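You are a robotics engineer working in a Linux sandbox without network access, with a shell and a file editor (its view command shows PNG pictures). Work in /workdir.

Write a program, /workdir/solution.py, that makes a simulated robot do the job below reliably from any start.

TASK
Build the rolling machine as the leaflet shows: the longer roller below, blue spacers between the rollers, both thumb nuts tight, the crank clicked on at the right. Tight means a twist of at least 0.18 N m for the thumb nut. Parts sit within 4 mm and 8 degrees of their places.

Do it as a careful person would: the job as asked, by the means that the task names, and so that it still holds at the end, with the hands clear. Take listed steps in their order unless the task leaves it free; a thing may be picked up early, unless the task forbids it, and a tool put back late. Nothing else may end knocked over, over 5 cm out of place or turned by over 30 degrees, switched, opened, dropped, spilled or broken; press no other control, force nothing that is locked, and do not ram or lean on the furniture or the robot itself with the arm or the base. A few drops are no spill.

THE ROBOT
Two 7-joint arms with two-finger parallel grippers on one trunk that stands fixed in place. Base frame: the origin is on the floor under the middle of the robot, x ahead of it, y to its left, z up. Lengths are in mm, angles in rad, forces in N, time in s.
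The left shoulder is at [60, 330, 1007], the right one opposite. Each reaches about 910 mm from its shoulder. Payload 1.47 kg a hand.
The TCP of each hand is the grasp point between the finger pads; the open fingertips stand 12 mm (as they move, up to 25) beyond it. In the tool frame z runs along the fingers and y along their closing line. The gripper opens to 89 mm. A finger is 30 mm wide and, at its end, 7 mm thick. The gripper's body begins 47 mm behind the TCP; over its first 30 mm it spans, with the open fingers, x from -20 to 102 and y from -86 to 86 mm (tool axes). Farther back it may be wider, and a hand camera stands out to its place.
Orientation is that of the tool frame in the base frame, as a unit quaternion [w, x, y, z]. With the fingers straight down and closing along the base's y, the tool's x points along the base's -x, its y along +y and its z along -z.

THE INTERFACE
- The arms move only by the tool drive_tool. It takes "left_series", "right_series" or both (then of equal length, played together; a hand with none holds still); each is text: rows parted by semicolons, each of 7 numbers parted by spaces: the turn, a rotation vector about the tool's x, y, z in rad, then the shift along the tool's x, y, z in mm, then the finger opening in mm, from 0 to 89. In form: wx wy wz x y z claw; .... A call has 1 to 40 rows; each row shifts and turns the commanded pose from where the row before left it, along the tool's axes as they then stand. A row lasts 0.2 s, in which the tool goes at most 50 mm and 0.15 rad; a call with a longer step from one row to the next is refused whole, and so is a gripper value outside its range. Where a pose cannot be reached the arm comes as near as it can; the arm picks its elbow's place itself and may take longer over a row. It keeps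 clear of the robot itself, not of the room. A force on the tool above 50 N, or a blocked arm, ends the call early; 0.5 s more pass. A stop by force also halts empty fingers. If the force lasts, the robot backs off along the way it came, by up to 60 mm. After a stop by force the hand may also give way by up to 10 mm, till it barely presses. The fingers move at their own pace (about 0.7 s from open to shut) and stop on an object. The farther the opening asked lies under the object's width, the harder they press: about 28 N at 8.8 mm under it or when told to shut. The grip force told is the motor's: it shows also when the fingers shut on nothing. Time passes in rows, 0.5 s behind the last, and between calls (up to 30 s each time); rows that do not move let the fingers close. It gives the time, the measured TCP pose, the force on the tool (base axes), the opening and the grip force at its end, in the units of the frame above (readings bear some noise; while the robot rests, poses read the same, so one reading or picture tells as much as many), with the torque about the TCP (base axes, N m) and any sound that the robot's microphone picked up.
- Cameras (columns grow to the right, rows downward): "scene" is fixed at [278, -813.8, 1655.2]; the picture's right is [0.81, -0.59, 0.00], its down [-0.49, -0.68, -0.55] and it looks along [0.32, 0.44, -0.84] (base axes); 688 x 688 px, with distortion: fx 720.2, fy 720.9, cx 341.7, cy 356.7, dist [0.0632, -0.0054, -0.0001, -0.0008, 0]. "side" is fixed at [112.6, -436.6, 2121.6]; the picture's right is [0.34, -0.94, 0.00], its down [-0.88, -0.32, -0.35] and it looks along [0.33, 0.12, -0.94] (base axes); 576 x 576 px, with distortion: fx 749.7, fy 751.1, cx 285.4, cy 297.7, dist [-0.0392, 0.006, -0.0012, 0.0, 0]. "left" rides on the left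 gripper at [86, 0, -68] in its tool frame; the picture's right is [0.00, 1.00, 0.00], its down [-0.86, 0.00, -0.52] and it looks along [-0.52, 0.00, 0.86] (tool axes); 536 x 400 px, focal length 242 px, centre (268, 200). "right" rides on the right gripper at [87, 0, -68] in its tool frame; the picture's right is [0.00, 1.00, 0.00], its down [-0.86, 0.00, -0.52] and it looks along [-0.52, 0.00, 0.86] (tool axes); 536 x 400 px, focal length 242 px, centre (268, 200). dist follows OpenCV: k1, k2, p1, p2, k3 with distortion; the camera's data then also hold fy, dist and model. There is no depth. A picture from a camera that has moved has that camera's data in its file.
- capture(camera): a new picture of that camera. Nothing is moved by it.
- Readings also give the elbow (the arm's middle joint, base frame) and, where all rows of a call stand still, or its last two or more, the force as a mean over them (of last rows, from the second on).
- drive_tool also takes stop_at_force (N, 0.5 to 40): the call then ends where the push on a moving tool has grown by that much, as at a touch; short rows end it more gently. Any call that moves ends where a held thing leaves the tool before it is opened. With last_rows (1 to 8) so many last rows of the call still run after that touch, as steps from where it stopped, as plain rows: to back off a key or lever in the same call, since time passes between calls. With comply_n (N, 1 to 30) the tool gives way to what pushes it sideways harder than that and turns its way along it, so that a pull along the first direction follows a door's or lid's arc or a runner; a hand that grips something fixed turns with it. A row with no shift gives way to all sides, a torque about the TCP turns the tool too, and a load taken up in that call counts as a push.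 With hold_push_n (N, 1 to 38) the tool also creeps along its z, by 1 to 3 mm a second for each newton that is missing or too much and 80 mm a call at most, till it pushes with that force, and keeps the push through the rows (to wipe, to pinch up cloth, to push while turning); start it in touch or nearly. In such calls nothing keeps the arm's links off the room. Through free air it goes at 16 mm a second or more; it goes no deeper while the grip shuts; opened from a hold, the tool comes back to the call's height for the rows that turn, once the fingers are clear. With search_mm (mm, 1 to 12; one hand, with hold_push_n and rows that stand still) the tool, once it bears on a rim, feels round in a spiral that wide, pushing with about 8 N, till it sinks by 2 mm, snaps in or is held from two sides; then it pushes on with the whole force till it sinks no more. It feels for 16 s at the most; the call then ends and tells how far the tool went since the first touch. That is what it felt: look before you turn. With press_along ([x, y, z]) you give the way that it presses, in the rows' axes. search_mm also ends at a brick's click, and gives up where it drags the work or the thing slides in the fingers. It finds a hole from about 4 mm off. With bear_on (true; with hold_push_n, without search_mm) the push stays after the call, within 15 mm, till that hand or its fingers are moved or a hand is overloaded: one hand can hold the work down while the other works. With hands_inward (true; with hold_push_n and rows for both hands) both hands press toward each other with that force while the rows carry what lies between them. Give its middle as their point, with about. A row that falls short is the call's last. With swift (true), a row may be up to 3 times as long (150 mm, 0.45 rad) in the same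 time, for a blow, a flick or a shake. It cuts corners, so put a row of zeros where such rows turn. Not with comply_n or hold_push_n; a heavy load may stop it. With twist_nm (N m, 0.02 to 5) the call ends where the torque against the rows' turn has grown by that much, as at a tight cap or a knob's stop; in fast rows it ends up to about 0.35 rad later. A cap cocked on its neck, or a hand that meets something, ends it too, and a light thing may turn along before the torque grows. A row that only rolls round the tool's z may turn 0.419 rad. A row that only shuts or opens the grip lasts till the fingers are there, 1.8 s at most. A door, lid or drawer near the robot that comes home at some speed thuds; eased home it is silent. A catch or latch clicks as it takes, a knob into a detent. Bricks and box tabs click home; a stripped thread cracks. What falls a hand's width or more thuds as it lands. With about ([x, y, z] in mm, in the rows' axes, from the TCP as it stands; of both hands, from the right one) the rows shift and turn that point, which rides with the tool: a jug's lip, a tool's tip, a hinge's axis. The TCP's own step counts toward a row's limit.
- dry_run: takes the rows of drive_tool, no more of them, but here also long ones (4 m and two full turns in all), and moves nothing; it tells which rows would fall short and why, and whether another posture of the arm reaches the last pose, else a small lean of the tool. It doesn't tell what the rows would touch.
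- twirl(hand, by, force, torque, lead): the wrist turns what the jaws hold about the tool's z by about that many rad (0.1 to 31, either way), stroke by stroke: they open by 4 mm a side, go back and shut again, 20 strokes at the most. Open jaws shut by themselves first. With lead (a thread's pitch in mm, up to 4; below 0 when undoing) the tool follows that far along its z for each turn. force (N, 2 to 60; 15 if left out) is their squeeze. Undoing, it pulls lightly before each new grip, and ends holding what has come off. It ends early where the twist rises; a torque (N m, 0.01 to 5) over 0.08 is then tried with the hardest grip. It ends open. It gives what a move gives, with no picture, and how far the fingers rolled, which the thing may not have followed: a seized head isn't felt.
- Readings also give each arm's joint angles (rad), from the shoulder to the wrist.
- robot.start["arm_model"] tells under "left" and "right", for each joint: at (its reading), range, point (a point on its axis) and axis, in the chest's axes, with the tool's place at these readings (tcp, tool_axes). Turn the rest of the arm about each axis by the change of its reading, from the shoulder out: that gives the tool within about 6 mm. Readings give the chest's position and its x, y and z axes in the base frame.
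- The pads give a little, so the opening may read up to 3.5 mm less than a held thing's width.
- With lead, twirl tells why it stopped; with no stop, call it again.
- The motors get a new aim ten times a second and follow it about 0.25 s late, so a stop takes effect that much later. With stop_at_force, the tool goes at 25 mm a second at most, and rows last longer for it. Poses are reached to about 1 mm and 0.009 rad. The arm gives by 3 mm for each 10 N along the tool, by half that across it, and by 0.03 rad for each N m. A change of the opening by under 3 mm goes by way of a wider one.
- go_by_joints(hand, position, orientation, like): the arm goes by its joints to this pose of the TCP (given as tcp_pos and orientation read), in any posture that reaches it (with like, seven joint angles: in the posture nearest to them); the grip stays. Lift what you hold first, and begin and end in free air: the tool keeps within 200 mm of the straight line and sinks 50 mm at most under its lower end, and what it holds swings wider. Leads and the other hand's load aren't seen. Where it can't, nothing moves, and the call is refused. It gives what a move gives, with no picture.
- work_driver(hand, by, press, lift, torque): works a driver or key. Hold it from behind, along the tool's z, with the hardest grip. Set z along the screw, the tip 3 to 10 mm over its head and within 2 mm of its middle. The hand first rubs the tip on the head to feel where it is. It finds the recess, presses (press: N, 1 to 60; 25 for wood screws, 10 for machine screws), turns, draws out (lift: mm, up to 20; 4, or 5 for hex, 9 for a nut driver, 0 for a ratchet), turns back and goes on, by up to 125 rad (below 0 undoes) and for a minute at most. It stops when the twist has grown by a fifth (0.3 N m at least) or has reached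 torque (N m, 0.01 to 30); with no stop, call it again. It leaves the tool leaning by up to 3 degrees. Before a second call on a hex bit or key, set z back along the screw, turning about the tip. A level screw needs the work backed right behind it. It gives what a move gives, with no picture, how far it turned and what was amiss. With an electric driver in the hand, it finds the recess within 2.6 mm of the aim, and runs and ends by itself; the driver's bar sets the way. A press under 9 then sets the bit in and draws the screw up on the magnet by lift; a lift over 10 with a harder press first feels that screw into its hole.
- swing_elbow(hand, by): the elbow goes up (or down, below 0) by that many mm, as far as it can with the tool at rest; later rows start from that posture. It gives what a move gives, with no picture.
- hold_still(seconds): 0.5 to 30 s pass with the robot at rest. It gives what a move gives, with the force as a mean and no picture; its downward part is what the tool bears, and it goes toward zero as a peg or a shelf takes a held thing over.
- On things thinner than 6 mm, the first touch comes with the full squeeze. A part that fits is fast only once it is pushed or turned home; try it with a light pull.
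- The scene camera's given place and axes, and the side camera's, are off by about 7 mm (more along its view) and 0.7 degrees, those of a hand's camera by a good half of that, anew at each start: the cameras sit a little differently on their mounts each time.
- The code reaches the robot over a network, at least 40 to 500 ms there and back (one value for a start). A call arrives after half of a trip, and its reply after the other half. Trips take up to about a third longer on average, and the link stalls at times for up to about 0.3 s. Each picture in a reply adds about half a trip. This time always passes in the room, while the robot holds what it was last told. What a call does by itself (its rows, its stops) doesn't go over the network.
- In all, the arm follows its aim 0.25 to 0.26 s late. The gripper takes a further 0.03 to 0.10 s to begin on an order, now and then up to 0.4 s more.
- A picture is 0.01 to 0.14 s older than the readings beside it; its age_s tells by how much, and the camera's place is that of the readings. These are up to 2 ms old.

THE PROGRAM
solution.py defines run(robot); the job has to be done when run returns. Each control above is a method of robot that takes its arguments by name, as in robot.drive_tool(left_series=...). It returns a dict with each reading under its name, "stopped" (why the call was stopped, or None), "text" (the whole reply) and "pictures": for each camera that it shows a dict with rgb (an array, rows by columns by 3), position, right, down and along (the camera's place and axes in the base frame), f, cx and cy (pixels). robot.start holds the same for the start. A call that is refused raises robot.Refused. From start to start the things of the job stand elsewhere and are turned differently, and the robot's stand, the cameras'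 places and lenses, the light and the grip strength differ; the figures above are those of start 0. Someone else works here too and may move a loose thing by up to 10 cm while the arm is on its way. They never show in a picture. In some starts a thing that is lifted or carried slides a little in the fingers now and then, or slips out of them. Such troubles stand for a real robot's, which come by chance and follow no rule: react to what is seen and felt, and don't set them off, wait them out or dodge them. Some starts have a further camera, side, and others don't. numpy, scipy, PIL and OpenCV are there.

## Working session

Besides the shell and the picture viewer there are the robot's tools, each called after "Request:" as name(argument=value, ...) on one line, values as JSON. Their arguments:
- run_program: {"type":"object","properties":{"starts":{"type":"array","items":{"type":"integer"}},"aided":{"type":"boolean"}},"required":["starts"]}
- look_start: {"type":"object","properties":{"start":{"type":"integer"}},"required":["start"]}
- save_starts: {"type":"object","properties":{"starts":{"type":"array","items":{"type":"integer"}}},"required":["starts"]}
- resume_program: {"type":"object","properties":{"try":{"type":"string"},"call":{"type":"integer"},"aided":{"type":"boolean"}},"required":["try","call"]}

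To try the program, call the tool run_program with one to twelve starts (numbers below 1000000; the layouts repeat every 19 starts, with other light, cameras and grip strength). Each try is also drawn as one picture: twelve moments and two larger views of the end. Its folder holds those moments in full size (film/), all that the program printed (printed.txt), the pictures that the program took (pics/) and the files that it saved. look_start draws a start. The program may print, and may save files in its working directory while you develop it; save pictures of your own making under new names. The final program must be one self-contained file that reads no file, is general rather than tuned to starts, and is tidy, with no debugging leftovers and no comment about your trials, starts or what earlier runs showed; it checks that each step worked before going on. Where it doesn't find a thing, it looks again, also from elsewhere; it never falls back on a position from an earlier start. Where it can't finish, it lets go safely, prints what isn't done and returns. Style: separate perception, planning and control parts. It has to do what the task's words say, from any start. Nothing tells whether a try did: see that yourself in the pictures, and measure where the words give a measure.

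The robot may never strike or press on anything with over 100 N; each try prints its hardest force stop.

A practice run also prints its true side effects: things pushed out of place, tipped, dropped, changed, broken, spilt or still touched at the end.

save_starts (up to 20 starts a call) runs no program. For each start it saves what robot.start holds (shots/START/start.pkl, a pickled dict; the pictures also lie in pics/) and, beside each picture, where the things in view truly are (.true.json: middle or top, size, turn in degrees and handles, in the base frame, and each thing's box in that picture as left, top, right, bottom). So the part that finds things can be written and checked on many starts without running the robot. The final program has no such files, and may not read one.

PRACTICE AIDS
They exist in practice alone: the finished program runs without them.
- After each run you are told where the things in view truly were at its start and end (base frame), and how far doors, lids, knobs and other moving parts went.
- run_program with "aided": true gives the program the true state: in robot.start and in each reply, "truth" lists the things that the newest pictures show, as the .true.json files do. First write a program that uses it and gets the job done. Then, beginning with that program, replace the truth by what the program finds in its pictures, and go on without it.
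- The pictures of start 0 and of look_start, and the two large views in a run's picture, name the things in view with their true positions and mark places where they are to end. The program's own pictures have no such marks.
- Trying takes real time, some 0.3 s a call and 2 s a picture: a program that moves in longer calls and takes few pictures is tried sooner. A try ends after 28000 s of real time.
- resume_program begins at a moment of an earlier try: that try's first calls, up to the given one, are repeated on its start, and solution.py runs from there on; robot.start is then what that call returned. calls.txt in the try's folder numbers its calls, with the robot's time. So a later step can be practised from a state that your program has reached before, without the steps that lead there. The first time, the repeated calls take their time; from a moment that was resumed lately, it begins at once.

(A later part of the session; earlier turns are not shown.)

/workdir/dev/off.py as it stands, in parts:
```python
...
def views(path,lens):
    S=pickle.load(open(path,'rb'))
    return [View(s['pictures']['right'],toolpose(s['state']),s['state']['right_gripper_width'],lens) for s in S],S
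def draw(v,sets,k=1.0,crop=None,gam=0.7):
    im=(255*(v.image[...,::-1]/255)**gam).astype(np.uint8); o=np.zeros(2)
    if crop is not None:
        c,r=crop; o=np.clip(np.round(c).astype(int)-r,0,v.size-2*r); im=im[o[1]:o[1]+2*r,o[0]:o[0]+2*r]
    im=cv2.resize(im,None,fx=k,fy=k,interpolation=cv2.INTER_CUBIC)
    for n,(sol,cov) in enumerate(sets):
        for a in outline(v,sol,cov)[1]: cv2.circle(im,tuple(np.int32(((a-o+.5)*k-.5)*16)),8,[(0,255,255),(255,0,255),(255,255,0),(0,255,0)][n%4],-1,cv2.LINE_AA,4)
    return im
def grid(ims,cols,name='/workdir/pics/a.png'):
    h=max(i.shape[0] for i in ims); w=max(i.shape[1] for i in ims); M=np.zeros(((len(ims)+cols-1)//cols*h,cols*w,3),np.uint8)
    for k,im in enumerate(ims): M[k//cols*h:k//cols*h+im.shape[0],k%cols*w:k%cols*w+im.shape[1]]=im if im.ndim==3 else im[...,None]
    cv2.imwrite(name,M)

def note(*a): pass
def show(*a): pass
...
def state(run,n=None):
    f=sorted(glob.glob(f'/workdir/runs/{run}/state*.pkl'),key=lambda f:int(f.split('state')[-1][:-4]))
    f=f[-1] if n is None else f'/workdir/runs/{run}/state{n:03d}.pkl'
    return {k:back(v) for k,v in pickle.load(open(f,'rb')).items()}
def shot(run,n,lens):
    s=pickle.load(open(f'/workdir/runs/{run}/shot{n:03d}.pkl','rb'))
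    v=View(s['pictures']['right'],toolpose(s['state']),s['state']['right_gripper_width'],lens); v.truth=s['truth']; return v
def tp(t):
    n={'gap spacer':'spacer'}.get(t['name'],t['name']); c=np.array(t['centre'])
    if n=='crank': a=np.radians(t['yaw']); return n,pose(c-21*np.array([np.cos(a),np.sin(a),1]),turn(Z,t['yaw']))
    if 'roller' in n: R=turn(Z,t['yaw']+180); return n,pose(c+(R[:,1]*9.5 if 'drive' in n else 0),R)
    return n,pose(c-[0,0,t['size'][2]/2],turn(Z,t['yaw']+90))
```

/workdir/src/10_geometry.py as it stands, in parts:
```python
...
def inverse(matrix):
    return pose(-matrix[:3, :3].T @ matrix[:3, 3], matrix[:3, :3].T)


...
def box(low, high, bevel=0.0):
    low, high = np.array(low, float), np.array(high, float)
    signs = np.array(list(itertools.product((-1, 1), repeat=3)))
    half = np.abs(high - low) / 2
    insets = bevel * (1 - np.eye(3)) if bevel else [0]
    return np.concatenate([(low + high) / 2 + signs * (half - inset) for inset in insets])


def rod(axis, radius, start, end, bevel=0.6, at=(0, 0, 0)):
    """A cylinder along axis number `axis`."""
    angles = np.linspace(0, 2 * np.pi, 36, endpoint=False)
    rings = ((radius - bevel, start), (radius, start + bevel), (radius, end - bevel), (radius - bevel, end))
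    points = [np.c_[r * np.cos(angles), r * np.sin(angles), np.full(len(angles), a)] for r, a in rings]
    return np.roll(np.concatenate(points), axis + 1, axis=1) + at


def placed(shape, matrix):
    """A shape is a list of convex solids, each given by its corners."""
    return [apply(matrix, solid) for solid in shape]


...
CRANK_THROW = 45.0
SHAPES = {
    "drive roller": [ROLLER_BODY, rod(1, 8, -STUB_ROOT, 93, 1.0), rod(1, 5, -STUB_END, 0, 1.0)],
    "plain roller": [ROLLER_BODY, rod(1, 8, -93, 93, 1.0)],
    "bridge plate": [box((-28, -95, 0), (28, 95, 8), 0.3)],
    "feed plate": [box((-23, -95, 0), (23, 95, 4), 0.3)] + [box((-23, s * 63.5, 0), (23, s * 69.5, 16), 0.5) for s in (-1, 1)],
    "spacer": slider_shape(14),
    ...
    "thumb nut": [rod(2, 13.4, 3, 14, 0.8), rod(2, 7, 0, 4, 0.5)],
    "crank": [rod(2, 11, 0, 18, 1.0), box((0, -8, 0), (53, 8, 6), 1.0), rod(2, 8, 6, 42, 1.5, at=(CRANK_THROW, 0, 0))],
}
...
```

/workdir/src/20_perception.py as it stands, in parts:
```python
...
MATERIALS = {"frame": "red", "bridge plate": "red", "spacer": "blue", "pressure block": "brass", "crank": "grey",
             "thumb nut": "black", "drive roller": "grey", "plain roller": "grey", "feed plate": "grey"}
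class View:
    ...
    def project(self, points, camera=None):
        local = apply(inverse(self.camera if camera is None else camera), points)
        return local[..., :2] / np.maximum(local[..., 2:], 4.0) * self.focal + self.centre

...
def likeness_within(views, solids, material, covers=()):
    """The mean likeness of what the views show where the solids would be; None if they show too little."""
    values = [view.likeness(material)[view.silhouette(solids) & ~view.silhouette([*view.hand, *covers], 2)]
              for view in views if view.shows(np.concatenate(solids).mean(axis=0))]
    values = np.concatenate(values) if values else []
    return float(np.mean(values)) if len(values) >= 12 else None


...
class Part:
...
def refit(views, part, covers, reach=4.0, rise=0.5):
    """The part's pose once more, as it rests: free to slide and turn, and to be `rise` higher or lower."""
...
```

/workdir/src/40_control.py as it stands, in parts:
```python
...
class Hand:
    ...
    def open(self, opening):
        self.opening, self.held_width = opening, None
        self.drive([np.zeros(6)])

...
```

```bash
cd /workdir && cat src/50_job.py; cat dev/hook.py dev/mk.sh dev/res.py dev/x_res.py dev/off.py
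```

```text
# =============================================================================
# The job
# =============================================================================
STEPS = (("drive roller", 0), ("spacer", LEFT), ("spacer", RIGHT), ("plain roller", 0),
         ("pressure block", LEFT), ("pressure block", RIGHT), ("bridge plate", 0),
         ("thumb nut", LEFT), ("thumb nut", RIGHT), ("feed plate", 0), ("crank", 0))
NUT_TORQUE = 0.27

# Viewpoints: the camera's place from the frame's foot, and the hand's side and tilt.
ROUND_THE_FRAME = (((0, 40, 280), 90, 10), ((60, 0, 270), 0, 0), ((-30, 0, 280), 0, 30), ((0, -20, 280), -90, 25),
                   ((0, -170, 240), -90, -15), ((-130, -70, 240), -150, -15))
OVER_THE_TABLE = (((-60, -340, 310), -90, 25), ((10, -230, 300), 0, 30), ((-90, -230, 300), 0, 5), ((-90, 0, 300), 0, 5),
                  ((-70, 215, 290), 0, 5), ((10, 215, 290), 0, 25), ((80, 0, 320), 0, 20))


def name_of(kind, end):
    return {LEFT: "left ", RIGHT: "right ", 0: ""}[end] + kind


class Builder:
    def __init__(self, robot):
        self.robot = robot
        self.hand = Hand(robot, "right")
        self.kinematics = Kinematics(robot.start, "right")
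        self.lens = Lens()
        self.scene = None
        self.held = None        # the part in the hand, posed in tool axes
        self.grip = None        # the grip last chosen
        self.origin = None      # where the held part lay
        self.way_out = []       # tool poses that lead away from the things, the next one last

    # ---- getting about and looking
    def travel(self, goal, via=()):
        hand = self.hand
        body = hand_points(round(hand.width if self.held else hand.opening))
        if self.held:
            body = np.r_[body, apply(self.held.pose, shape_points(self.held.kind))]
        sides = self.kinematics.side(hand.pose, hand.angles[6]), self.kinematics.side(goal)
        path = route(self.scene, hand.pose, goal, sides, body, via)
        if difference(hand.pose, path[0])[0] > 3:
            hand.go(path[0])
        if not hand.move(*path[1:]):
            raise Mishap("the arm was stopped on its way")
        distance, angle = difference(hand.pose, path[-1])
        angles = self.kinematics.solve(path[-1], 0.03)
        if angles is not None and (distance > 8 or angle > 4 or np.abs(angles - hand.angles)[3:].max() > 1.6):
            high = pose((*(self.scene.frame[:2, 3] + (-100, -100)), self.scene.table + 330), hand.pose[:3, :3])
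            hand.go(shifted(hand.pose, 40 * Z))
            hand.move(high)
            hand.swing(pose(high[:3, 3], goal[:3, :3]), angles)
            hand.move(*route(self.scene, hand.pose, goal, (sides[1], sides[1]), body))
        if difference(path[-1], goal)[0] > 3:
            hand.go(goal)

    def look(self):
        return View(self.hand.picture(), self.hand.pose, self.hand.width, self.lens)

    def look_from(self, viewpoints):
        views = []
        for offset, side, tilt in viewpoints:
            self.hand.opening = OPEN
            self.travel(camera_pose(self.scene.frame[:3, 3] + offset, side, tilt))
            views.append(self.look())
        return views

    def set_up(self):
        """Parks the left hand, finds the frame and the hand camera's offset, and looks for all parts."""
        left = Hand(self.robot, "left")
        left.move(pose((330, 300, 1120), left.pose[:3, :3]))
        first, second = (camera_pose(position, 0, 30) for position in ((540, -440, 1120), (560, -120, 1120)))
        self.hand.swing(first, self.kinematics.solve(first))
        picture = self.hand.picture()
        self.lens.table_hue = learn_table_hue(picture["rgb"])
        views = [View(picture, self.hand.pose, self.hand.width, self.lens)]
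        self.hand.move(second)
        views.append(self.look())
        scene = self.scene = Scene(find_frame(views).pose)
        close = self.look_from(ROUND_THE_FRAME)
        for reach in (15, 3):
            fit = fit_outline(close, FRAME, "red", scene.frame, (20, 20, 10, 0, 0, 5), reach, calibrate=True)
            scene.frame = fit.pose
        if fit.support < 0.4:
            raise Mishap("the frame isn't found")
        views += self.look_from(OVER_THE_TABLE)
        scene.leaflet = [find_leaflet(views + close, scene.frame)]
        scene.update(views + close[:2], SHAPES)
        note("frame", scene.frame, fit.support, self.lens.mount, [(p.kind, p.pose, p.support) for p in scene.loose])

    def survey(self, aside):
        """Looks again for the parts that are still to be built in, from viewpoints moved `aside`."""
        views = self.look_from([(np.add(offset, aside), side, tilt) for offset, side, tilt in OVER_THE_TABLE])
        self.scene.update(views, {kind for kind, _ in STEPS[len(self.scene.built):]})
        note("survey", [(p.kind, p.pose, p.support) for p in self.scene.loose])

    def look_at_post(self, end):
        """A view of the post's outside, between the open fingers."""
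        self.hand.opening = OPEN
        self.travel(self.scene.frame @ pose((0, end * 135, 160), hand_axes(end * 90)))
        return self.look()

    # ---- taking and laying down
    def pick(self, part, grip):
        """Takes the part, if close looks on the way down still show it there."""
        hand, views = self.hand, []
        self.grip, hand.opening = grip, grip.opening
        self.travel(shifted(part.pose @ grip.tool, LOOK_HEIGHTS[0] * Z))
        self.way_out = [hand.aim]
        for height in LOOK_HEIGHTS:
            if views:
                hand.go(shifted(part.pose @ grip.tool, height * Z))
            views.append(self.look())
            seen = refit(views, part, self.scene.covers)
            note("  seen", part.kind, seen.support, inverse(part.pose) @ seen.pose)
            show(views[-1], seen.solids)
            if seen.support < 0.4:
                raise Mishap("it isn't where it was")
            part.pose = seen.pose
        tool = part.pose @ grip.tool
        hand.settle(shifted(tool, 24 * Z), 2)
        hand.go(shifted(tool, Z), force=5)
        hand.settle(tool, 2)
        if not hand.grip(grip.width):
            raise Mishap("the fingers missed it")
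        self.scene.loose.remove(part)
        self.held, self.origin = Part(part.kind, inverse(hand.pose) @ part.pose), part.pose
        note("  gripped", hand.width, self.held.pose @ grip.tool)
        hand.go(shifted(hand.aim, 25 * Z), force=12)
        self.way_out = []

    def let_go(self):
        self.hand.open(self.grip.release)
        self.held = None

    def back_out(self):
        while self.way_out:
            self.hand.go(self.way_out.pop(), force=15)

    def lay_down(self, place):
        """Sets the held part down by feel."""
        kind = self.held.kind
        self.travel(shifted(place, 25 * Z) @ inverse(self.held.pose))
        self.way_out = [shifted(self.hand.aim, 15 * Z)]
        self.held = fit_held(self.look(), self.held)
        self.hand.settle(shifted(place, 15 * Z) @ inverse(self.held.pose), 2)
        self.hand.feel(-22 * Z, 4)
        self.let_go()
        self.scene.loose.append(Part(kind, place))
        self.scene.loose.insert(0, self.scene.loose.pop())
        self.back_out()

    def fetch(self, kind, end):
        """Takes a part of the kind in a grip for fitting it; returns its seat in the frame's axes."""
        for part in [part for part in self.scene.loose if part.kind == kind]:
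            plan = plan_fitting(self.kinematics, self.scene, part, end)
            if plan is None and (move := plan_moving(self.kinematics, self.scene, part)):
                note("  moving", move[0].tool, move[1])
                self.pick(part, move[0])
                self.lay_down(move[1])
                part = self.scene.loose[0]
                plan = plan_fitting(self.kinematics, self.scene, part, end)
            if plan:
                self.pick(part, plan[0])
                return plan[1]
        raise Mishap("none is found that can be taken")

    # ---- fitting
    def line_up(self, target, via=()):
        """Holds the part right before its seat, by a look at both; returns the shift that is left to go."""
        scene, shifts = self.scene, way_in(self.held.kind)
        if self.way_out:
            self.back_out()
        else:
            self.travel(scene.frame @ shifted(target, shifts[0]) @ inverse(self.held.pose), via)
        view = self.look()
        self.held = fit_held(view, self.held)
        load = placed(SHAPES[self.held.kind], view.tool @ self.held.pose)
        fit = fit_outline([view], FRAME, "red", scene.frame, (1.5, 1.5, 0.5, 0, 0, 0.1), 3, load + scene.machine[len(FRAME):])
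        note("  frame", fit.support, fit.points, inverse(scene.frame) @ fit.pose)
        show(view, load, placed(FRAME, fit.pose))
        tools = [fit.pose @ shifted(target, shift) @ inverse(self.held.pose) for shift in shifts]
        self.way_out = tools[:1]
        for tool in tools[1:-2]:
            self.hand.go(tool)
            self.way_out.append(tool)
        self.hand.settle(tools[-2])
        self.way_out.append(tools[-2])
        note("  above", inverse(tools[-2]) @ self.hand.pose)
        return tools[-1][:3, 3] - tools[-2][:3, 3]

    def push_in(self, way, tolerance=3.0):
        """Pushes the part along the way, feeling round if it is stopped; True if it gets to the end."""
        length = np.linalg.norm(way)
        went = self.hand.feel(way * (length + 2) / length, 10)
        note("  pushed", went, "of", length)
        if went < length - tolerance:
            went += self.hand.search(way / length, 10, 3)
            note("  searched", went, "of", length)
        return went > length - tolerance

    def drop_in(self, way):
        """Starts a spacer or block in its slot, and feels whether it slides on down when let go."""
        went = self.hand.feel(way, 10, 1.5)
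        note("  pushed", went, "of", np.linalg.norm(way))
        self.hand.open(self.grip.release)
        return not self.hand.grip(self.grip.width)

    def screw_on(self, way):
        """Sets the nut on the stud and turns it till it is tight."""
        hand = self.hand
        note("  pushed", hand.feel(way * 0.6, 4, 1))
        self.held = None
        for _ in range(6):
            stopped = hand.twirl(31, lead=1.5, torque=NUT_TORQUE)
            show(self.look())
            if stopped:
                break
        if "torque asked for" not in (stopped or ""):
            raise Mishap("it doesn't get tight")
        return True

    def click_on(self, way):
        """Pushes the crank onto the stub till it clicks, and tries it with a light pull."""
        hand, length = self.hand, np.linalg.norm(way)
        direction = way / length
        went = hand.feel(way, 8, 1)
        note("  pushed", went, "of", length)
        if went < 8:
            went += hand.search(direction, 10, 3)
            note("  searched", went, "of", length)
        went += hand.feel(direction * (length - went + 14), 32, 1)
        note("  pushed", went, "of", length)
        show(self.look())
        hand.feel(-3 * direction, 30)
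        hand.open(self.grip.release)
        hand.grip(self.grip.width)
        pulled = hand.feel(-10 * direction, 4, 1)
        note("  pulled", pulled)
        return pulled < 7

    def fit(self, kind, end):
        target = self.fetch(kind, end)
        fasten = {"spacer": self.drop_in, "pressure block": self.drop_in, "thumb nut": self.screw_on,
                  "crank": self.click_on}.get(kind, self.push_in)
        via = apply(self.scene.frame, [(-115, -POST_Y - 30, 0), (-115, POST_Y - 30, 0)]) if end == LEFT else ()
        for _ in range(3):
            if fasten(self.line_up(target, via)):
                self.let_go()
                self.back_out()
                return
        raise Mishap("it doesn't go in")

    def sits(self, kind, end):
        """Whether a look from the side shows the part in its seat."""
        part = Part(kind, self.scene.frame @ seat(kind, end))
        for post in (LEFT, RIGHT) if kind == "feed plate" else (end or RIGHT,):
            view = self.look_at_post(post)
            value = presence(view, part, self.scene.machine)
            note("  presence", kind, post, value)
            show(view, part.solids)
            if value < 0.3:
                return False
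        return True

    def recover(self):
        """Gets the hand clear, and lays what it still holds back where it lay."""
        if self.hand.held_width is None and self.grip:
            self.let_go()
        self.back_out()
        if self.held:
            self.lay_down(self.origin)

    def install(self, kind, end):
        for attempt in range(4):
            try:
                self.fit(kind, end)
                if self.sits(kind, end):
                    self.scene.built.append(Part(kind, self.scene.frame @ seat(kind, end)))
                    return
                raise Mishap("it isn't seen in its place")
            except Mishap as mishap:
                print(f"The {name_of(kind, end)}: {mishap}.")
                note("MISHAP", kind, end, mishap)
                self.recover()
                self.survey(attempt * np.array([-8, (-1) ** attempt * 20, -10]))
        raise Mishap(f"the {name_of(kind, end)} can't be fitted")

    def build(self):
        if self.scene is None:
            self.set_up()
        for step in STEPS[len(self.scene.built):]:
            mark(self)
            note("STEP", step)
            self.install(*step)

    def withdraw(self):
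        if self.scene:
            self.recover()
            self.travel(pose(self.scene.frame[:3, 3] + (-120, -200, 260), hand_axes(0)))


def run(robot):
    builder = Builder(robot)
    for action in (builder.build, builder.withdraw):
        try:
            action()
        except Mishap as mishap:
            print(f"Stopped: {mishap}.")
    missing = STEPS[len(builder.scene.built):] if builder.scene else STEPS
    print("Not done: " + ", ".join(name_of(*step) for step in missing) if missing else "The machine is built.")


# ---- development hooks (not part of the final program) ----
import pickle as _pk, builtins as _b, traceback as _tb
np.set_printoptions(suppress=True, linewidth=250, precision=2)
_log = open('log.txt', 'w'); _n = [0, 0, 0]
def _fmt(a):
    if isinstance(a, np.ndarray) and a.shape == (4, 4):
        return '<%s %s>' % (a[:3, 3].round(1), np.degrees(rotation_vector(a)).round(1))
    if isinstance(a, (list, tuple)): return '(' + ' '.join(_fmt(x) for x in a) + ')'
    if isinstance(a, (float, np.floating)): return '%.2f' % a
    return str(a)
def note(*a):
    _log.write(' '.join(_fmt(x) for x in a) + '\n'); _log.flush()
def show(v, *sets):
    im = (255 * (v.image[..., ::-1] / 255) ** 0.7).astype(np.uint8); k = 2
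    im = cv2.resize(im, None, fx=k, fy=k, interpolation=cv2.INTER_CUBIC)
    for n, sol in enumerate(sets):
        if len(sol):
            for a in outline(v, sol, v.hand)[1]: cv2.circle(im, tuple(np.int32(((a + .5) * k - .5) * 16)), 8, [(0, 255, 255), (255, 255, 0), (255, 0, 255)][n % 3], -1, cv2.LINE_AA, 4)
    cv2.imwrite('show%03d.jpg' % _n[0], im); note('    SHOW', _n[0]); _n[0] += 1
def mark(b):
    d = {k: v for k, v in b.__dict__.items() if k not in ('robot', 'hand')}
    def plain(v):
        if isinstance(v, list): return [plain(x) for x in v]
        if hasattr(v, '__dict__'): return ('@', type(v).__name__, {k: plain(x) for k, x in v.__dict__.items()})
        return v
    _pk.dump({k: plain(v) for k, v in d.items()}, open('state%03d.pkl' % _n[1], 'wb')); note('MARK', _n[1])
def _restore(b, blob):
    import base64, zlib
    def back(v):
        if isinstance(v, list): return [back(x) for x in v]
        if isinstance(v, tuple) and len(v) == 3 and isinstance(v[0], str) and v[0] == '@':
            o = object.__new__(globals()[v[1]]); o.__dict__.update({k: back(x) for k, x in v[2].items()}); return o
        return v
    b.__dict__.update({k: back(v) for k, v in _pk.loads(zlib.decompress(base64.b64decode(blob))).items()})
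class _Spy:
    def __init__(s, r): s._r = r; s.start = r.start; s.Refused = r.Refused; s.last = r.start
    def __getattr__(s, name):
        f = getattr(s._r, name)
        def g(**k):
            _n[1] += 1
            try: r = f(**k)
            except s.Refused as e:
                note('      #%d' % _n[1], name, 'REFUSED', e); raise
            if name == 'capture':
                _pk.dump(dict(pictures=r['pictures'], truth=r.get('truth'), state={k: v for k, v in s.last.items() if k not in ('pictures', 'arm_model')}), open('shot%03d.pkl' % _n[2], 'wb')); note('      #%d' % _n[1], 'SHOT', _n[2]); _n[2] += 1
            elif 'right_tcp_pos' in r:
                s.last = r
                note('      #%d' % _n[1], name, len(k.get('right_series', '').split(';')), {a: b for a, b in k.items() if 'series' not in a and a not in ('hand', 'like', 'position', 'orientation')} or '', 't', r['time'], r['right_tcp_pos'], 'F', r['right_contact_force'], 'M', r['right_torque'], 'w', r['right_gripper_width'], r['right_gripper_force'], 'q', np.round(r['right_joint angles'], 1), r['stopped'] or '', {a: b for a, b in r.items() if a not in s.start and a != 'truth' and 'mean force' not in a and 'joints allow' not in a} or '')
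            else: note('      #%d' % _n[1], name, r['text'][:400])
            return r
        return g
_run = run
def run(robot):
    try: _run(_Spy(robot))
    except Exception: note(_tb.format_exc()); print(_tb.format_exc()[-600:])
#!/bin/sh
cd /workdir && cat src/*.py dev/hook.py "$@" > solution.py && python3 -c "import ast;ast.parse(open('solution.py').read())" && wc -l solution.py
# res.py run call [old] -> builds solution.py that resumes with the builder state saved at that call
from off import *
import base64,zlib,os
run,n=sys.argv[1],int(sys.argv[2])
d=pickle.load(open(f'/workdir/runs/{run}/state{n:03d}.pkl','rb'))
if 'scene' not in d:
    room=np.full(WORKSPACE.cells,100,np.float32)
    d=dict(lens=d['lens'],scene=('@','Scene',dict(frame=d['frame'],leaflet=[d['leaflet']],loose=d['loose'],built=d['built'],room=room)))
d.pop('kinematics',None)
blob=base64.b64encode(zlib.compress(pickle.dumps(d))).decode()
open('/workdir/dev/x_res.py','w').write(f'''
_init = Builder.__init__
def _init2(self, robot):
    _init(self, robot); _restore(self, "{blob}"); self.hand.opening = self.hand.width; _n[1] = {n}
Builder.__init__ = _init2
''')
os.system('/workdir/dev/mk.sh dev/x_res.py '+' '.join(sys.argv[3:]))

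_init = Builder.__init__
def _init2(self, robot):
    _init(self, robot); _restore(self, "eJzt1n1s1OUdAPAW21oKMmGi6NTBdBuyDckkE5lyp40SqHZsZptCBK7tdVc97rrrHQoJthiwoIeg/IwZ0Yxkm5AZMjUz4Att2dxmcAQy3Ys6GNkwWcZLfYnyooRde3c1WClk/WvJ55d8muv3+d493+/zPL/fXVvZo53DSnqvJcH4bFk8mmgJsqXhIFt2c8/LnmD5gmQmkQ6y5ycyC5oXTZxXn0xFJy7IxNNNkVQqsijIDp+XitYnEy3pVKY+HawNsuW9mUH27ERDPmVtUFOyPKgurQvag+8F42tKayqWB7Gh2fKG9KLmaM9bhjROCVauyI+elS29NqitrZ15Inf1/qkpSQd1K6snTXtmxpjnLy3tmvOvROPFVUdDyxcu+e2+qiu6nhs6/cqDe2Z1/mXEdY8+XRXrHLl2+pyFFy3tDHJvyw5NR+ri0XmxTDSIVcaG9VQSO6dYx5DcP6Nys0/+ZPbY+Z81d2X4qtVbS6prO3o+M9Oea7KlPprIfeSQbPmtva9616oxFVnwWfOU1ZTdH8RGr6xum7f71T9/dKI7VHXwFw+vunV+Z0nhGrnuo8op3a3h4fl4aH4hrzj+6t/LwpsvTXaVfOo60Xt1h8aV/PKVj8e1hz89fvL1Tqh3Tc6ORyON8Wg6uOMzaq2oOStf65r6zWO+/eyu5eHGxJD1c351b1dxjt74xgdOjj+/Oh+ftLpf/sFHjh2KTG4PT2r5fMnuxTedHB+ePTme+5yFM5YcnjRzTb/8ntoj2fJ4MtkSzZU+Prf4ZbMiqXTv2pfd1ZRoCLJVjdFow9jmeCQdzZ3i5p7MgbbjOx92NFZO6A7dfNG7a246d0ffdow/b92YDZuWhgvxUDGvOD509COPrSmZ0G+5i9vxs1nnXjnn92e6HS2Z5uZkro9YRbaipT4Sj6RyN0XvwZwy8MGsrsweKRt1pGNfKLg/l5U7mLEhsam55Yhdmy2vT0USdwWxaQP1P3P3pku/f+y10F8bEsmNjYf6+tuRuuqJr5/XFv5bPt5ZzOtbn2l73/5w7j39jmNpoa/XG5fdeO0ZHsfYjbHpsZnVlTv2dN5wzzVv97USzZbXZZri6fxWF9sa3pBqWhgdm0rG49HUabrbsmvMc0dzuzG6dd2tTSMb+nb35a2/q7v93dbwF/Lx0EuFvOL4s2++Fnrqgv4328eF3d374JYJ62auPMPupofeyQdO2p6KluZI/Wk7uOvA4q3HczM+9+ayqfFzbuvr4HPbjl83473WcFc+Hmou5BXHXzy698nDHQ39Ojhe6GDDZW/c290+qA5isYFLP/itr0w7dKK787YPHnpzxFvNfaX9MbJvw9Hck252Pt7ZXcgrjq/ftGPN9dvSpyz9sQlbRi19cHCLPzz3gGhKnNkhWvXzl986kpv32QtXfPfE/GhfnU0bfzB2/vut4S35eGhNIa843r31/Y7zx/Y/RMU+9iy9puSrUx8YVB8jmlPRlpZMKjq2Lp6sP93NPnv9hmG5Q9LZcdvVO5vb5vRVOu6J+vcuO9Qa3p6Pd84r5BXHHz+2eW735v6HqXg77L/kS3dmFg2qk9h9A5c++ZIDN3+Qm+q8xQfuqPjanX2l7f7DP79x9Yet4Qvz8dDVhbzi+PXtb3x5ScepD9MXd1a3ZxcPbhOG16WaGn4ULXzpDNzHkftef6bna31Px7Lkwp988vX/1KgXK57OPZH25eOho4W84vgVwx5+6PDlpz5Mw/40/8f7hz04qD6GpmOZBXVjE5n0aZqY2/Xvi89+/x+hna8/v2rKC/v7mvj1tvG1565tC+/Kx0PzCnnF8a5U193f/M2pH0rrJ9ZGLpgxqCZijw9c+riOnz5W9eT+0PjZU+754cV7+0qv3X7nihMv3Ru+Ih8PXV7IK47v+8+OaS9sP/U5uv2RrTtvqvlfSo9my1LJ5IL+v1Juubv0lr2l95/ZD9Qb2j6uyn3eKzcAAAAAAAAAAAAAAAAAAAAAAAAAAAAAAAAAAAAAAAAAAAAAAAAAAAAAAAAAAAAAAAAAAAAAAAAAAAAAAAAAAAAAAAAAAAAAAAAAAAAAAAAAAAAAAAAAAAAAAAAAAAAAAAAAAAAAAAAAAAAAAAAAAAAAAAAAAAAAAAAAAAAAAAAAAAAAAAAAAAAAAAAAAAAAAAAAAAAAAAAAAAAAAAAAAAAAAAAAAAAAAAAAAAAAAAAAAAAAAAAAAAAAAAAAAAAAAAAAAAAAAAAAAAAAAAAAAAAAAAAAAAAAAAAAAAAAAAAAAAAAAAAAAAAAAAAAAAAAAAAAAAAAAAAAAAAAAAAAAAAAAAAAAAAAAA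AAAAAAAAAAAAAAAAAAAAAAAAAAAAAAAAAAAAAAAAAAAAAAAAAAAAAAAAAAAAAAAAAAAAAAAAAAAAAAAAAAAAAAAAAAAAAAAAAAAAAAAAAAAAAAAAAAAAAAAAAAAAAAAAAAAAAAAAAAAAAAAAAAAAAAAAAAAAAAAAAAAAAAAAAAAAAAAAAAAAAAAAAAAAAAAAAAAAAAAAAAAAAAAAAAAAAAAAAAAAAAAAAAAAAAAAAAAAAAAAAAAAAAAAAAAAAAAAAAAAAAAAAAAAAAAAAAAAAAAAAAAAAAAAAAAAAAAAAAAAAAAAAAAAAAAAAAAAAAAAAAAAAAAAAAAAAAAAAAAAAAAAAAAAAAAAAAAAAAAAAAAAAAAAAAAAAAAAAAAAAAAAAAAAAAAAAAAAAAAAAAAAAAAAAAAAAAAAAAAAAAAAAAAAAAAAAAAAAAAAAAAAAAAAAAAAAAAAAAAAAAAAAAAAAAAAAAAAAAAAAAAAAAAAAAAAAAAAAAAAAAAAAAAAAAAAAAAAAAAAAAAAAAAAAAAAAAAAAAAAAAAAAAAAAAAAAAAAAAAAAAAAAAAAAAAAAAAAAAwP+bR4eW5K8gHdRl2oPMxP8CS868WQ=="); self.hand.opening = self.hand.width; _n[1] = 249
Builder.__init__ = _init2
import sys,glob,pickle,time
sys.path.insert(0,'/workdir/dev')
import numpy as np
np.set_printoptions(suppress=True,linewidth=200,precision=2)
for f in sorted(glob.glob('/workdir/src/*.py')): exec(compile(open(f).read(),f,'exec'))
def toolpose(st,h='right'):
    q=st[h+'_orientation']; return pose(st[h+'_tcp_pos'],Rotation.from_quat([q[1],q[2],q[3],q[0]]).as_matrix())
def views(path,lens):
    S=pickle.load(open(path,'rb'))
    return [View(s['pictures']['right'],toolpose(s['state']),s['state']['right_gripper_width'],lens) for s in S],S
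def draw(v,sets,k=1.0,crop=None,gam=0.7):
    im=(255*(v.image[...,::-1]/255)**gam).astype(np.uint8); o=np.zeros(2)
    if crop is not None:
        c,r=crop; o=np.clip(np.round(c).astype(int)-r,0,v.size-2*r); im=im[o[1]:o[1]+2*r,o[0]:o[0]+2*r]
    im=cv2.resize(im,None,fx=k,fy=k,interpolation=cv2.INTER_CUBIC)
    for n,(sol,cov) in enumerate(sets):
        for a in outline(v,sol,cov)[1]: cv2.circle(im,tuple(np.int32(((a-o+.5)*k-.5)*16)),8,[(0,255,255),(255,0,255),(255,255,0),(0,255,0)][n%4],-1,cv2.LINE_AA,4)
    return im
def grid(ims,cols,name='/workdir/pics/a.png'):
    h=max(i.shape[0] for i in ims); w=max(i.shape[1] for i in ims); M=np.zeros(((len(ims)+cols-1)//cols*h,cols*w,3),np.uint8)
    for k,im in enumerate(ims): M[k//cols*h:k//cols*h+im.shape[0],k%cols*w:k%cols*w+im.shape[1]]=im if im.ndim==3 else im[...,None]
    cv2.imwrite(name,M)

def note(*a): pass
def show(*a): pass
def back(v):
    if isinstance(v, list): return [back(x) for x in v]
    if isinstance(v, tuple) and len(v) == 3 and isinstance(v[0], str) and v[0] == '@':
        o = object.__new__(globals()[v[1]]); o.__dict__.update({k: back(x) for k, x in v[2].items()}); return o
    return v
def state(run,n=None):
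    f=sorted(glob.glob(f'/workdir/runs/{run}/state*.pkl'),key=lambda f:int(f.split('state')[-1][:-4]))
    f=f[-1] if n is None else f'/workdir/runs/{run}/state{n:03d}.pkl'
    return {k:back(v) for k,v in pickle.load(open(f,'rb')).items()}
def shot(run,n,lens):
    s=pickle.load(open(f'/workdir/runs/{run}/shot{n:03d}.pkl','rb'))
    v=View(s['pictures']['right'],toolpose(s['state']),s['state']['right_gripper_width'],lens); v.truth=s['truth']; return v
def tp(t):
    n={'gap spacer':'spacer'}.get(t['name'],t['name']); c=np.array(t['centre'])
    if n=='crank': a=np.radians(t['yaw']); return n,pose(c-21*np.array([np.cos(a),np.sin(a),1]),turn(Z,t['yaw']))
    if 'roller' in n: R=turn(Z,t['yaw']+180); return n,pose(c+(R[:,1]*9.5 if 'drive' in n else 0),R)
    return n,pose(c-[0,0,t['size'][2]/2],turn(Z,t['yaw']+90))
```

View /workdir/runs/010_start2/film.png

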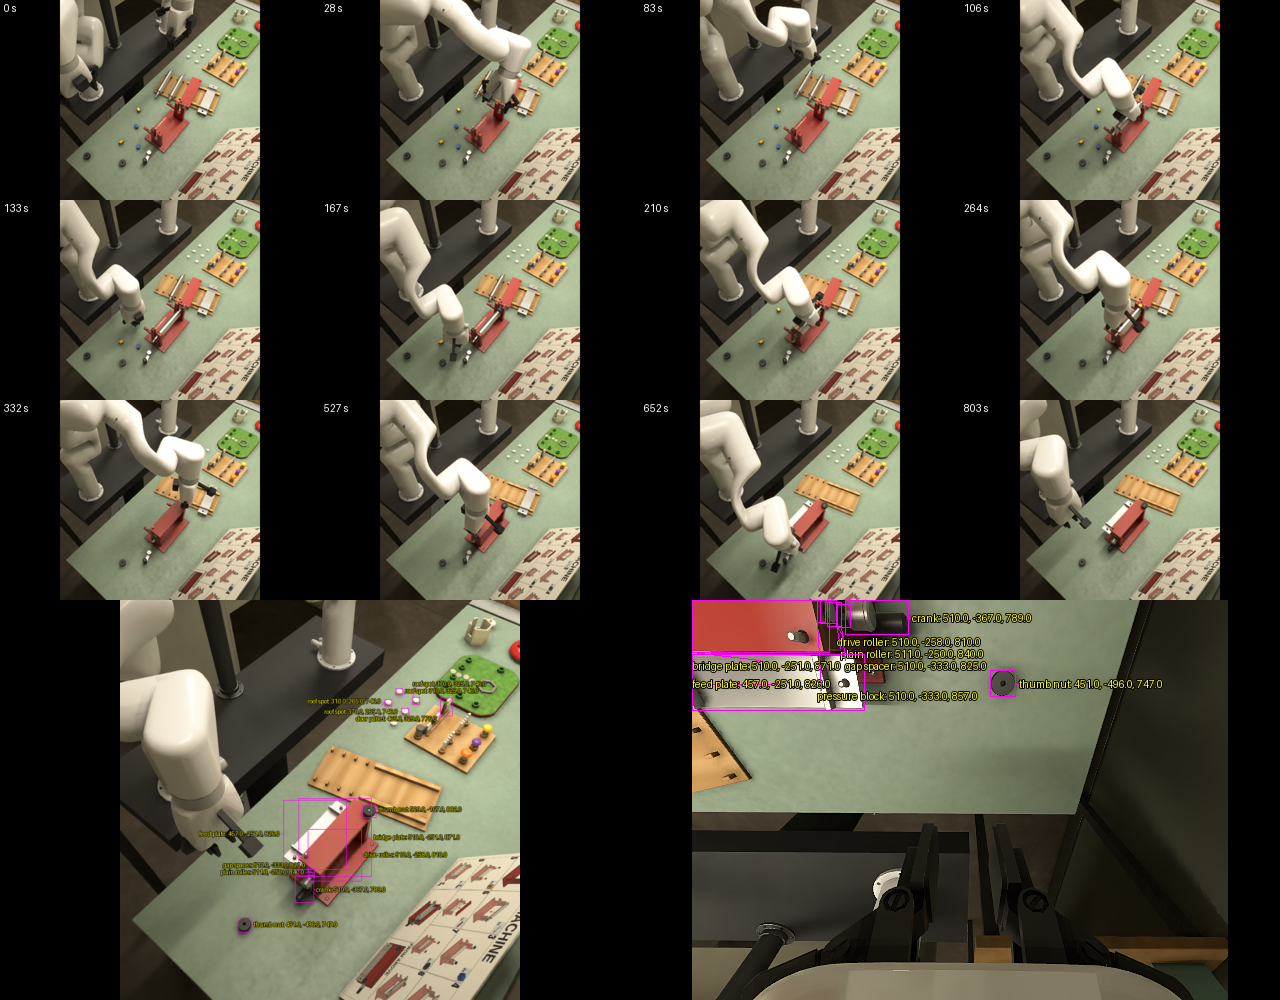

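```bash
cd /workdir && cat runs/010_start2/printed.txt | head -60; echo; sed -n 195,256p runs/010_start2/calls.txt | cut -c1-170; echo; sed -n 195,256p runs/008_start2/calls.txt | cut -c1-170 | diff - <(sed -n 195,256p runs/010_start2/calls.txt | cut -c1-170) | head -20
```

```text
The crank: it isn't where it was.
The crank: it isn't where it was.
The crank: it isn't where it was.
The machine is built.

195 305.6 s capture
196 311.4 s drive_tool
197 315.2 s drive_tool
198 315.3 s capture
199 316.7 s drive_tool
200 316.8 s capture
201 318.2 s drive_tool
202 319.0 s drive_tool
203 319.8 s drive_tool
204 321.4 s drive_tool
205 322.3 s drive_tool
206 323.1 s drive_tool
207 324.3 s drive_tool
208 325.8 s drive_tool
209 329.8 s drive_tool
210 330.9 s drive_tool
211 331.0 s capture
212 332.2 s drive_tool
213 333.2 s drive_tool
214 334.0 s drive_tool
215 334.8 s drive_tool
216 337.2 s drive_tool
217 398.5 s twirl
218 467.9 s twirl
219 499.9 s twirl
220 500.7 s drive_tool
221 501.9 s drive_tool
222 502.0 s capture
223 507.0 s drive_tool
224 510.8 s drive_tool
225 510.9 s capture
226 512.6 s drive_tool
227 512.7 s capture
228 513.9 s drive_tool
229 514.7 s drive_tool
230 515.5 s drive_tool
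231 517.1 s drive_tool
232 518.0 s drive_tool
233 518.8 s drive_tool
234 520.0 s drive_tool
235 521.5 s drive_tool
236 523.9 s drive_tool
237 525.0 s drive_tool
238 525.1 s capture
239 526.5 s drive_tool
240 527.3 s drive_tool
241 528.1 s drive_tool
242 528.9 s drive_tool
243 531.4 s drive_tool
244 533.5 s twirl
245 535.5 s twirl
246 537.6 s twirl
247 538.8 s drive_tool
248 540.0 s drive_tool
249 540.1 s capture
250 544.8 s drive_tool
251 545.0 s capture
252 547.6 s drive_tool
253 547.7 s capture
254 549.0 s drive_tool
255 549.8 s drive_tool
256 551.3 s drive_tool

1,62c1,62
< 195 306.9 s capture
< 196 312.7 s drive_tool
< 197 316.5 s drive_tool
< 198 316.7 s capture
< 199 318.1 s drive_tool
< 200 318.2 s capture
< 201 319.6 s drive_tool
< 202 320.4 s drive_tool
< 203 321.2 s drive_tool
< 204 322.9 s drive_tool
< 205 323.7 s drive_tool
< 206 324.5 s drive_tool
< 207 325.7 s drive_tool
< 208 327.2 s drive_tool
< 209 331.1 s drive_tool
< 210 332.2 s drive_tool
< 211 332.3 s capture
< 212 333.4 s drive_tool
< 213 334.5 s drive_tool
```

```bash
cd /workdir/dev && cat crop.py; python3 - <<'E'
from off import *
run='010_start2'
st=state(run); lens=st['lens']
ims=[]
for n in (5,29,30,32,33,31,34,35,36):
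    v=shot(run,n,lens)
    t=[t for t in v.truth if t['name']=='crank']
    print(n,t[0] if t else None)
    if t:
        k,P=tp(t[0]); c=v.project(np.array(t[0]['centre']))
        ims.append(draw(v,[(placed(SHAPES['crank'],P),v.hand)] if n not in (34,35,36) else [],k=2.6,crop=(c,75),gam=0.55))
grid(ims,3)
E
```

```text
import sys,cv2,numpy as np
# crop.py run cols x0 y0 x1 y1 scale n1 n2 ...
r=sys.argv[1]; cols=int(sys.argv[2]); x0,y0,x1,y1=map(int,sys.argv[3:7]); k=float(sys.argv[7]); ims=[]
for n in sys.argv[8:]:
    d,n=(n.split(':') if ':' in n else (r,n))
    im=cv2.imread(f'/workdir/runs/{d}/show{int(n):03d}.jpg')[y0:y1,x0:x1]; im=cv2.resize(im,None,fx=k,fy=k,interpolation=cv2.INTER_AREA if k<1 else cv2.INTER_CUBIC); cv2.putText(im,(d[4:]+':' if d!=r else '')+n,(4,16),0,.6,(255,255,255),2); ims.append(im)
h,w=ims[0].shape[:2]; M=np.zeros(((len(ims)+cols-1)//cols*h,cols*w,3),np.uint8)
for k,im in enumerate(ims): M[k//cols*h:k//cols*h+h,k%cols*w:k%cols*w+w]=im
cv2.imwrite('/workdir/pics/a.png',M)
5 {'name': 'crank', 'centre': [521.0, -412.0, 761.0], 'size': [64.0, 22.0, 42.0], 'yaw': -73.0, 'tilt': 0, 'foot_top_z': [740.0, 782.0]}
29 {'name': 'crank', 'centre': [521.0, -412.0, 761.0], 'size': [64.0, 22.0, 42.0], 'yaw': -73.0, 'tilt': 0, 'foot_top_z': [740.0, 782.0]}
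30 {'name': 'crank', 'centre': [521.0, -412.0, 761.0], 'size': [64.0, 22.0, 42.0], 'yaw': -73.0, 'tilt': 0, 'foot_top_z': [740.0, 782.0]}
32 {'name': 'crank', 'centre': [504.0, -508.0, 761.0], 'size': [64.0, 22.0, 42.0], 'yaw': -31.0, 'tilt': 0, 'foot_top_z': [740.0, 782.0]}
33 {'name': 'crank', 'centre': [504.0, -508.0, 761.0], 'size': [64.0, 22.0, 42.0], 'yaw': -31.0, 'tilt': 0, 'foot_top_z': [740.0, 782.0]}
31 {'name': 'crank', 'centre': [508.0, -509.0, 785.0], 'size': [64.0, 22.0, 42.0], 'yaw': -31.0, 'tilt': 1, 'foot_top_z': [764.0, 806.0]}
34 {'name': 'crank', 'centre': [510.0, -395.0, 788.0], 'size': [64.0, 22.0, 42.0], 'yaw': -180.0, 'tilt': 90, 'foot_top_z': [756.0, 821.0]}
35 {'name': 'crank', 'centre': [510.0, -367.0, 789.0], 'size': [64.0, 22.0, 42.0], 'yaw': -179.0, 'tilt': 90, 'foot_top_z': [757.0, 821.0]}
36 {'name': 'crank', 'centre': [510.0, -367.0, 789.0], 'size': [64.0, 22.0, 42.0], 'yaw': -180.0, 'tilt': 90, 'foot_top_z': [757.0, 821.0]}
```

View /workdir/pics/a.png

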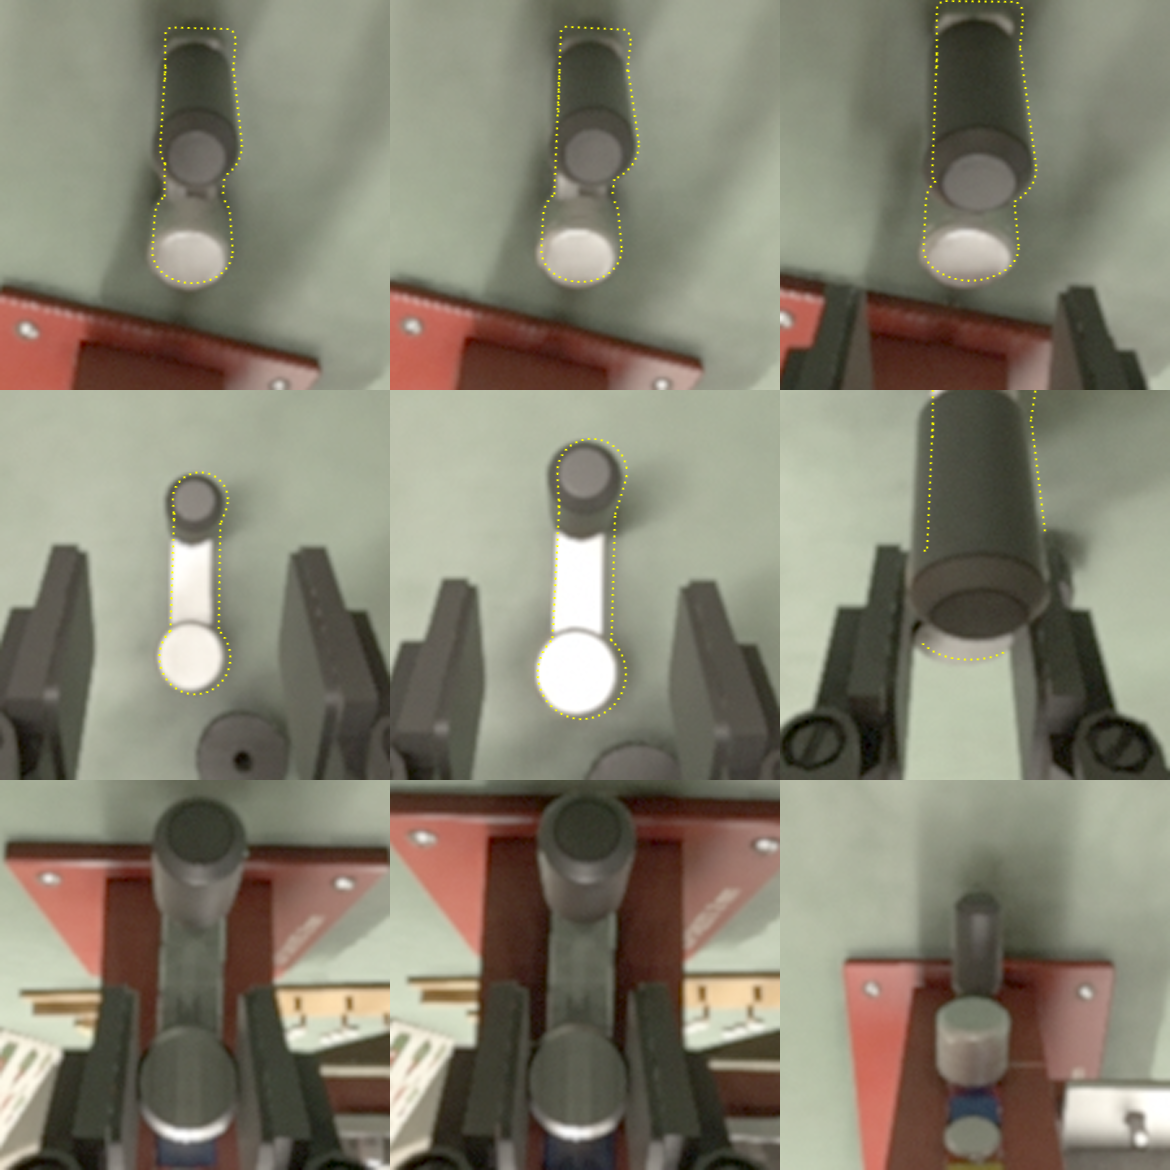

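```bash
cd /workdir/dev && python3 - <<'E'
from off import *
run='010_start2'
st=state(run); lens=st['lens']; sc=st['scene']
V={n:shot(run,n,lens) for n in (5,13,21,29,30,32,33)}
def test(shape):
    SHAPES['crank']=shape; out=[]
    for n,v in V.items():
        t=[t for t in v.truth if t['name']=='crank'][0]; k,P=tp(t)
        p=refit([v],Part('crank',P),sc.covers)
        d=inverse(P)@p.pose
        out.append('%.2f/%.2f(%.1f %.1f)'%(p.support,likeness_within([v],p.solids,'grey',sc.covers),d[0,3],d[1,3]))
    print(' '.join(out))
test(SHAPES['crank'])
for w in (6,6.5,7,7.5):
  for bev in (2,3):
    print(w,bev,end=' ')
    test([rod(2, 11, 0, 18, 1.0), box((0, -w, 0), (45, w, 6), 0.5), rod(2,w,0,6,.5,at=(45,0,0)), rod(2, 8, 6, 42, bev, at=(CRANK_THROW, 0, 0))])
E
```

```text
0.37/0.95(-0.9 0.6) 0.37/0.95(-0.8 1.1) 0.39/0.95(-0.8 0.8) 0.45/0.95(-0.3 1.0) 0.47/0.94(0.7 0.7) 0.58/0.92(0.0 0.1) 0.47/0.91(0.1 0.3)
6 2 0.42/0.94(-0.5 0.8) 0.41/0.94(-0.8 1.3) 0.42/0.94(-0.7 0.9) 0.41/0.94(-0.5 0.9) 0.50/0.94(0.3 0.7) 0.52/0.93(0.1 0.2) 0.53/0.93(0.2 0.3)
6 3 0.38/0.94(-0.2 0.8) 0.41/0.94(-0.7 1.3) 0.41/0.94(-0.6 0.9) 0.42/0.95(0.4 1.2) 0.47/0.94(-0.3 0.7) 0.56/0.93(0.3 0.3) 0.57/0.93(0.4 0.4)
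6.5 2 0.41/0.94(-0.8 0.8) 0.42/0.94(-1.0 1.3) 0.41/0.94(-0.9 0.8) 0.41/0.95(-0.4 0.9) 0.48/0.94(0.1 0.7) 0.73/0.93(0.2 0.7) 0.65/0.93(0.6 0.7)
6.5 3 0.39/0.94(-0.8 0.7) 0.37/0.94(-0.4 1.2) 0.38/0.94(-1.1 0.8) 0.44/0.95(-0.1 1.0) 0.47/0.94(-0.4 0.7) 0.69/0.93(0.8 0.9) 0.69/0.93(0.8 0.9)
7 2 0.40/0.94(-1.0 0.7) 0.41/0.94(-1.1 1.3) 0.38/0.94(-0.8 0.9) 0.41/0.95(-0.7 0.8) 0.47/0.94(0.3 0.7) 0.71/0.94(0.0 0.7) 0.64/0.93(0.7 1.0)
7 3 0.39/0.94(-1.0 0.7) 0.40/0.94(-1.5 1.4) 0.37/0.94(-1.3 0.7) 0.36/0.95(-0.4 1.0) 0.44/0.94(-0.3 0.6) 0.74/0.94(0.4 0.7) 0.70/0.94(0.8 1.1)
7.5 2 0.39/0.94(-1.2 0.6) 0.39/0.94(-1.2 1.2) 0.43/0.95(0.6 1.1) 0.42/0.95(0.5 1.3) 0.45/0.94(0.5 0.7) 0.60/0.93(0.1 0.2) 0.56/0.93(0.2 0.4)
7.5 3 0.40/0.94(-1.4 0.7) 0.35/0.94(-1.7 1.4) 0.36/0.95(-1.1 0.7) 0.35/0.95(1.9 1.4) 0.42/0.94(-0.1 0.7) 0.60/0.93(0.3 0.2) 0.53/0.93(0.4 0.4)
```

```bash
cd /workdir && python3 - <<'E'
import re
p='src/10_geometry.py'; s=open(p).read()
s=s.replace('''    "crank": [rod(2, 11, 0, 18, 1.0), box((0, -8, 0), (53, 8, 6), 1.0), rod(2, 8, 6, 42, 1.5, at=(CRANK_THROW, 0, 0))],''',
'''    "crank": [rod(2, 11, 0, 18, 1.0), box((0, -6.7, 0), (CRANK_THROW, 6.7, 6), 0.5),
              rod(2, 6.7, 0, 6, at=(CRANK_THROW, 0, 0)), rod(2, 8, 6, 42, 2.3, at=(CRANK_THROW, 0, 0))],''')
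open(p,'w').write(s)
p='src/50_job.py'; s=open(p).read()
s=s.replace('''            note("  seen", part.kind, seen.support, inverse(part.pose) @ seen.pose)
            show(views[-1], seen.solids)
            if seen.support < 0.4:''','''            filled = likeness_within(views[-1:], seen.solids, MATERIALS[part.kind], self.scene.covers) or 0
            note("  seen", part.kind, seen.support, filled, inverse(part.pose) @ seen.pose)
            show(views[-1], seen.solids)
            if seen.support < 0.25 or filled < 0.5:''')
open(p,'w').write(s)
E
dev/mk.sh
```

```text
1453 solution.py
```

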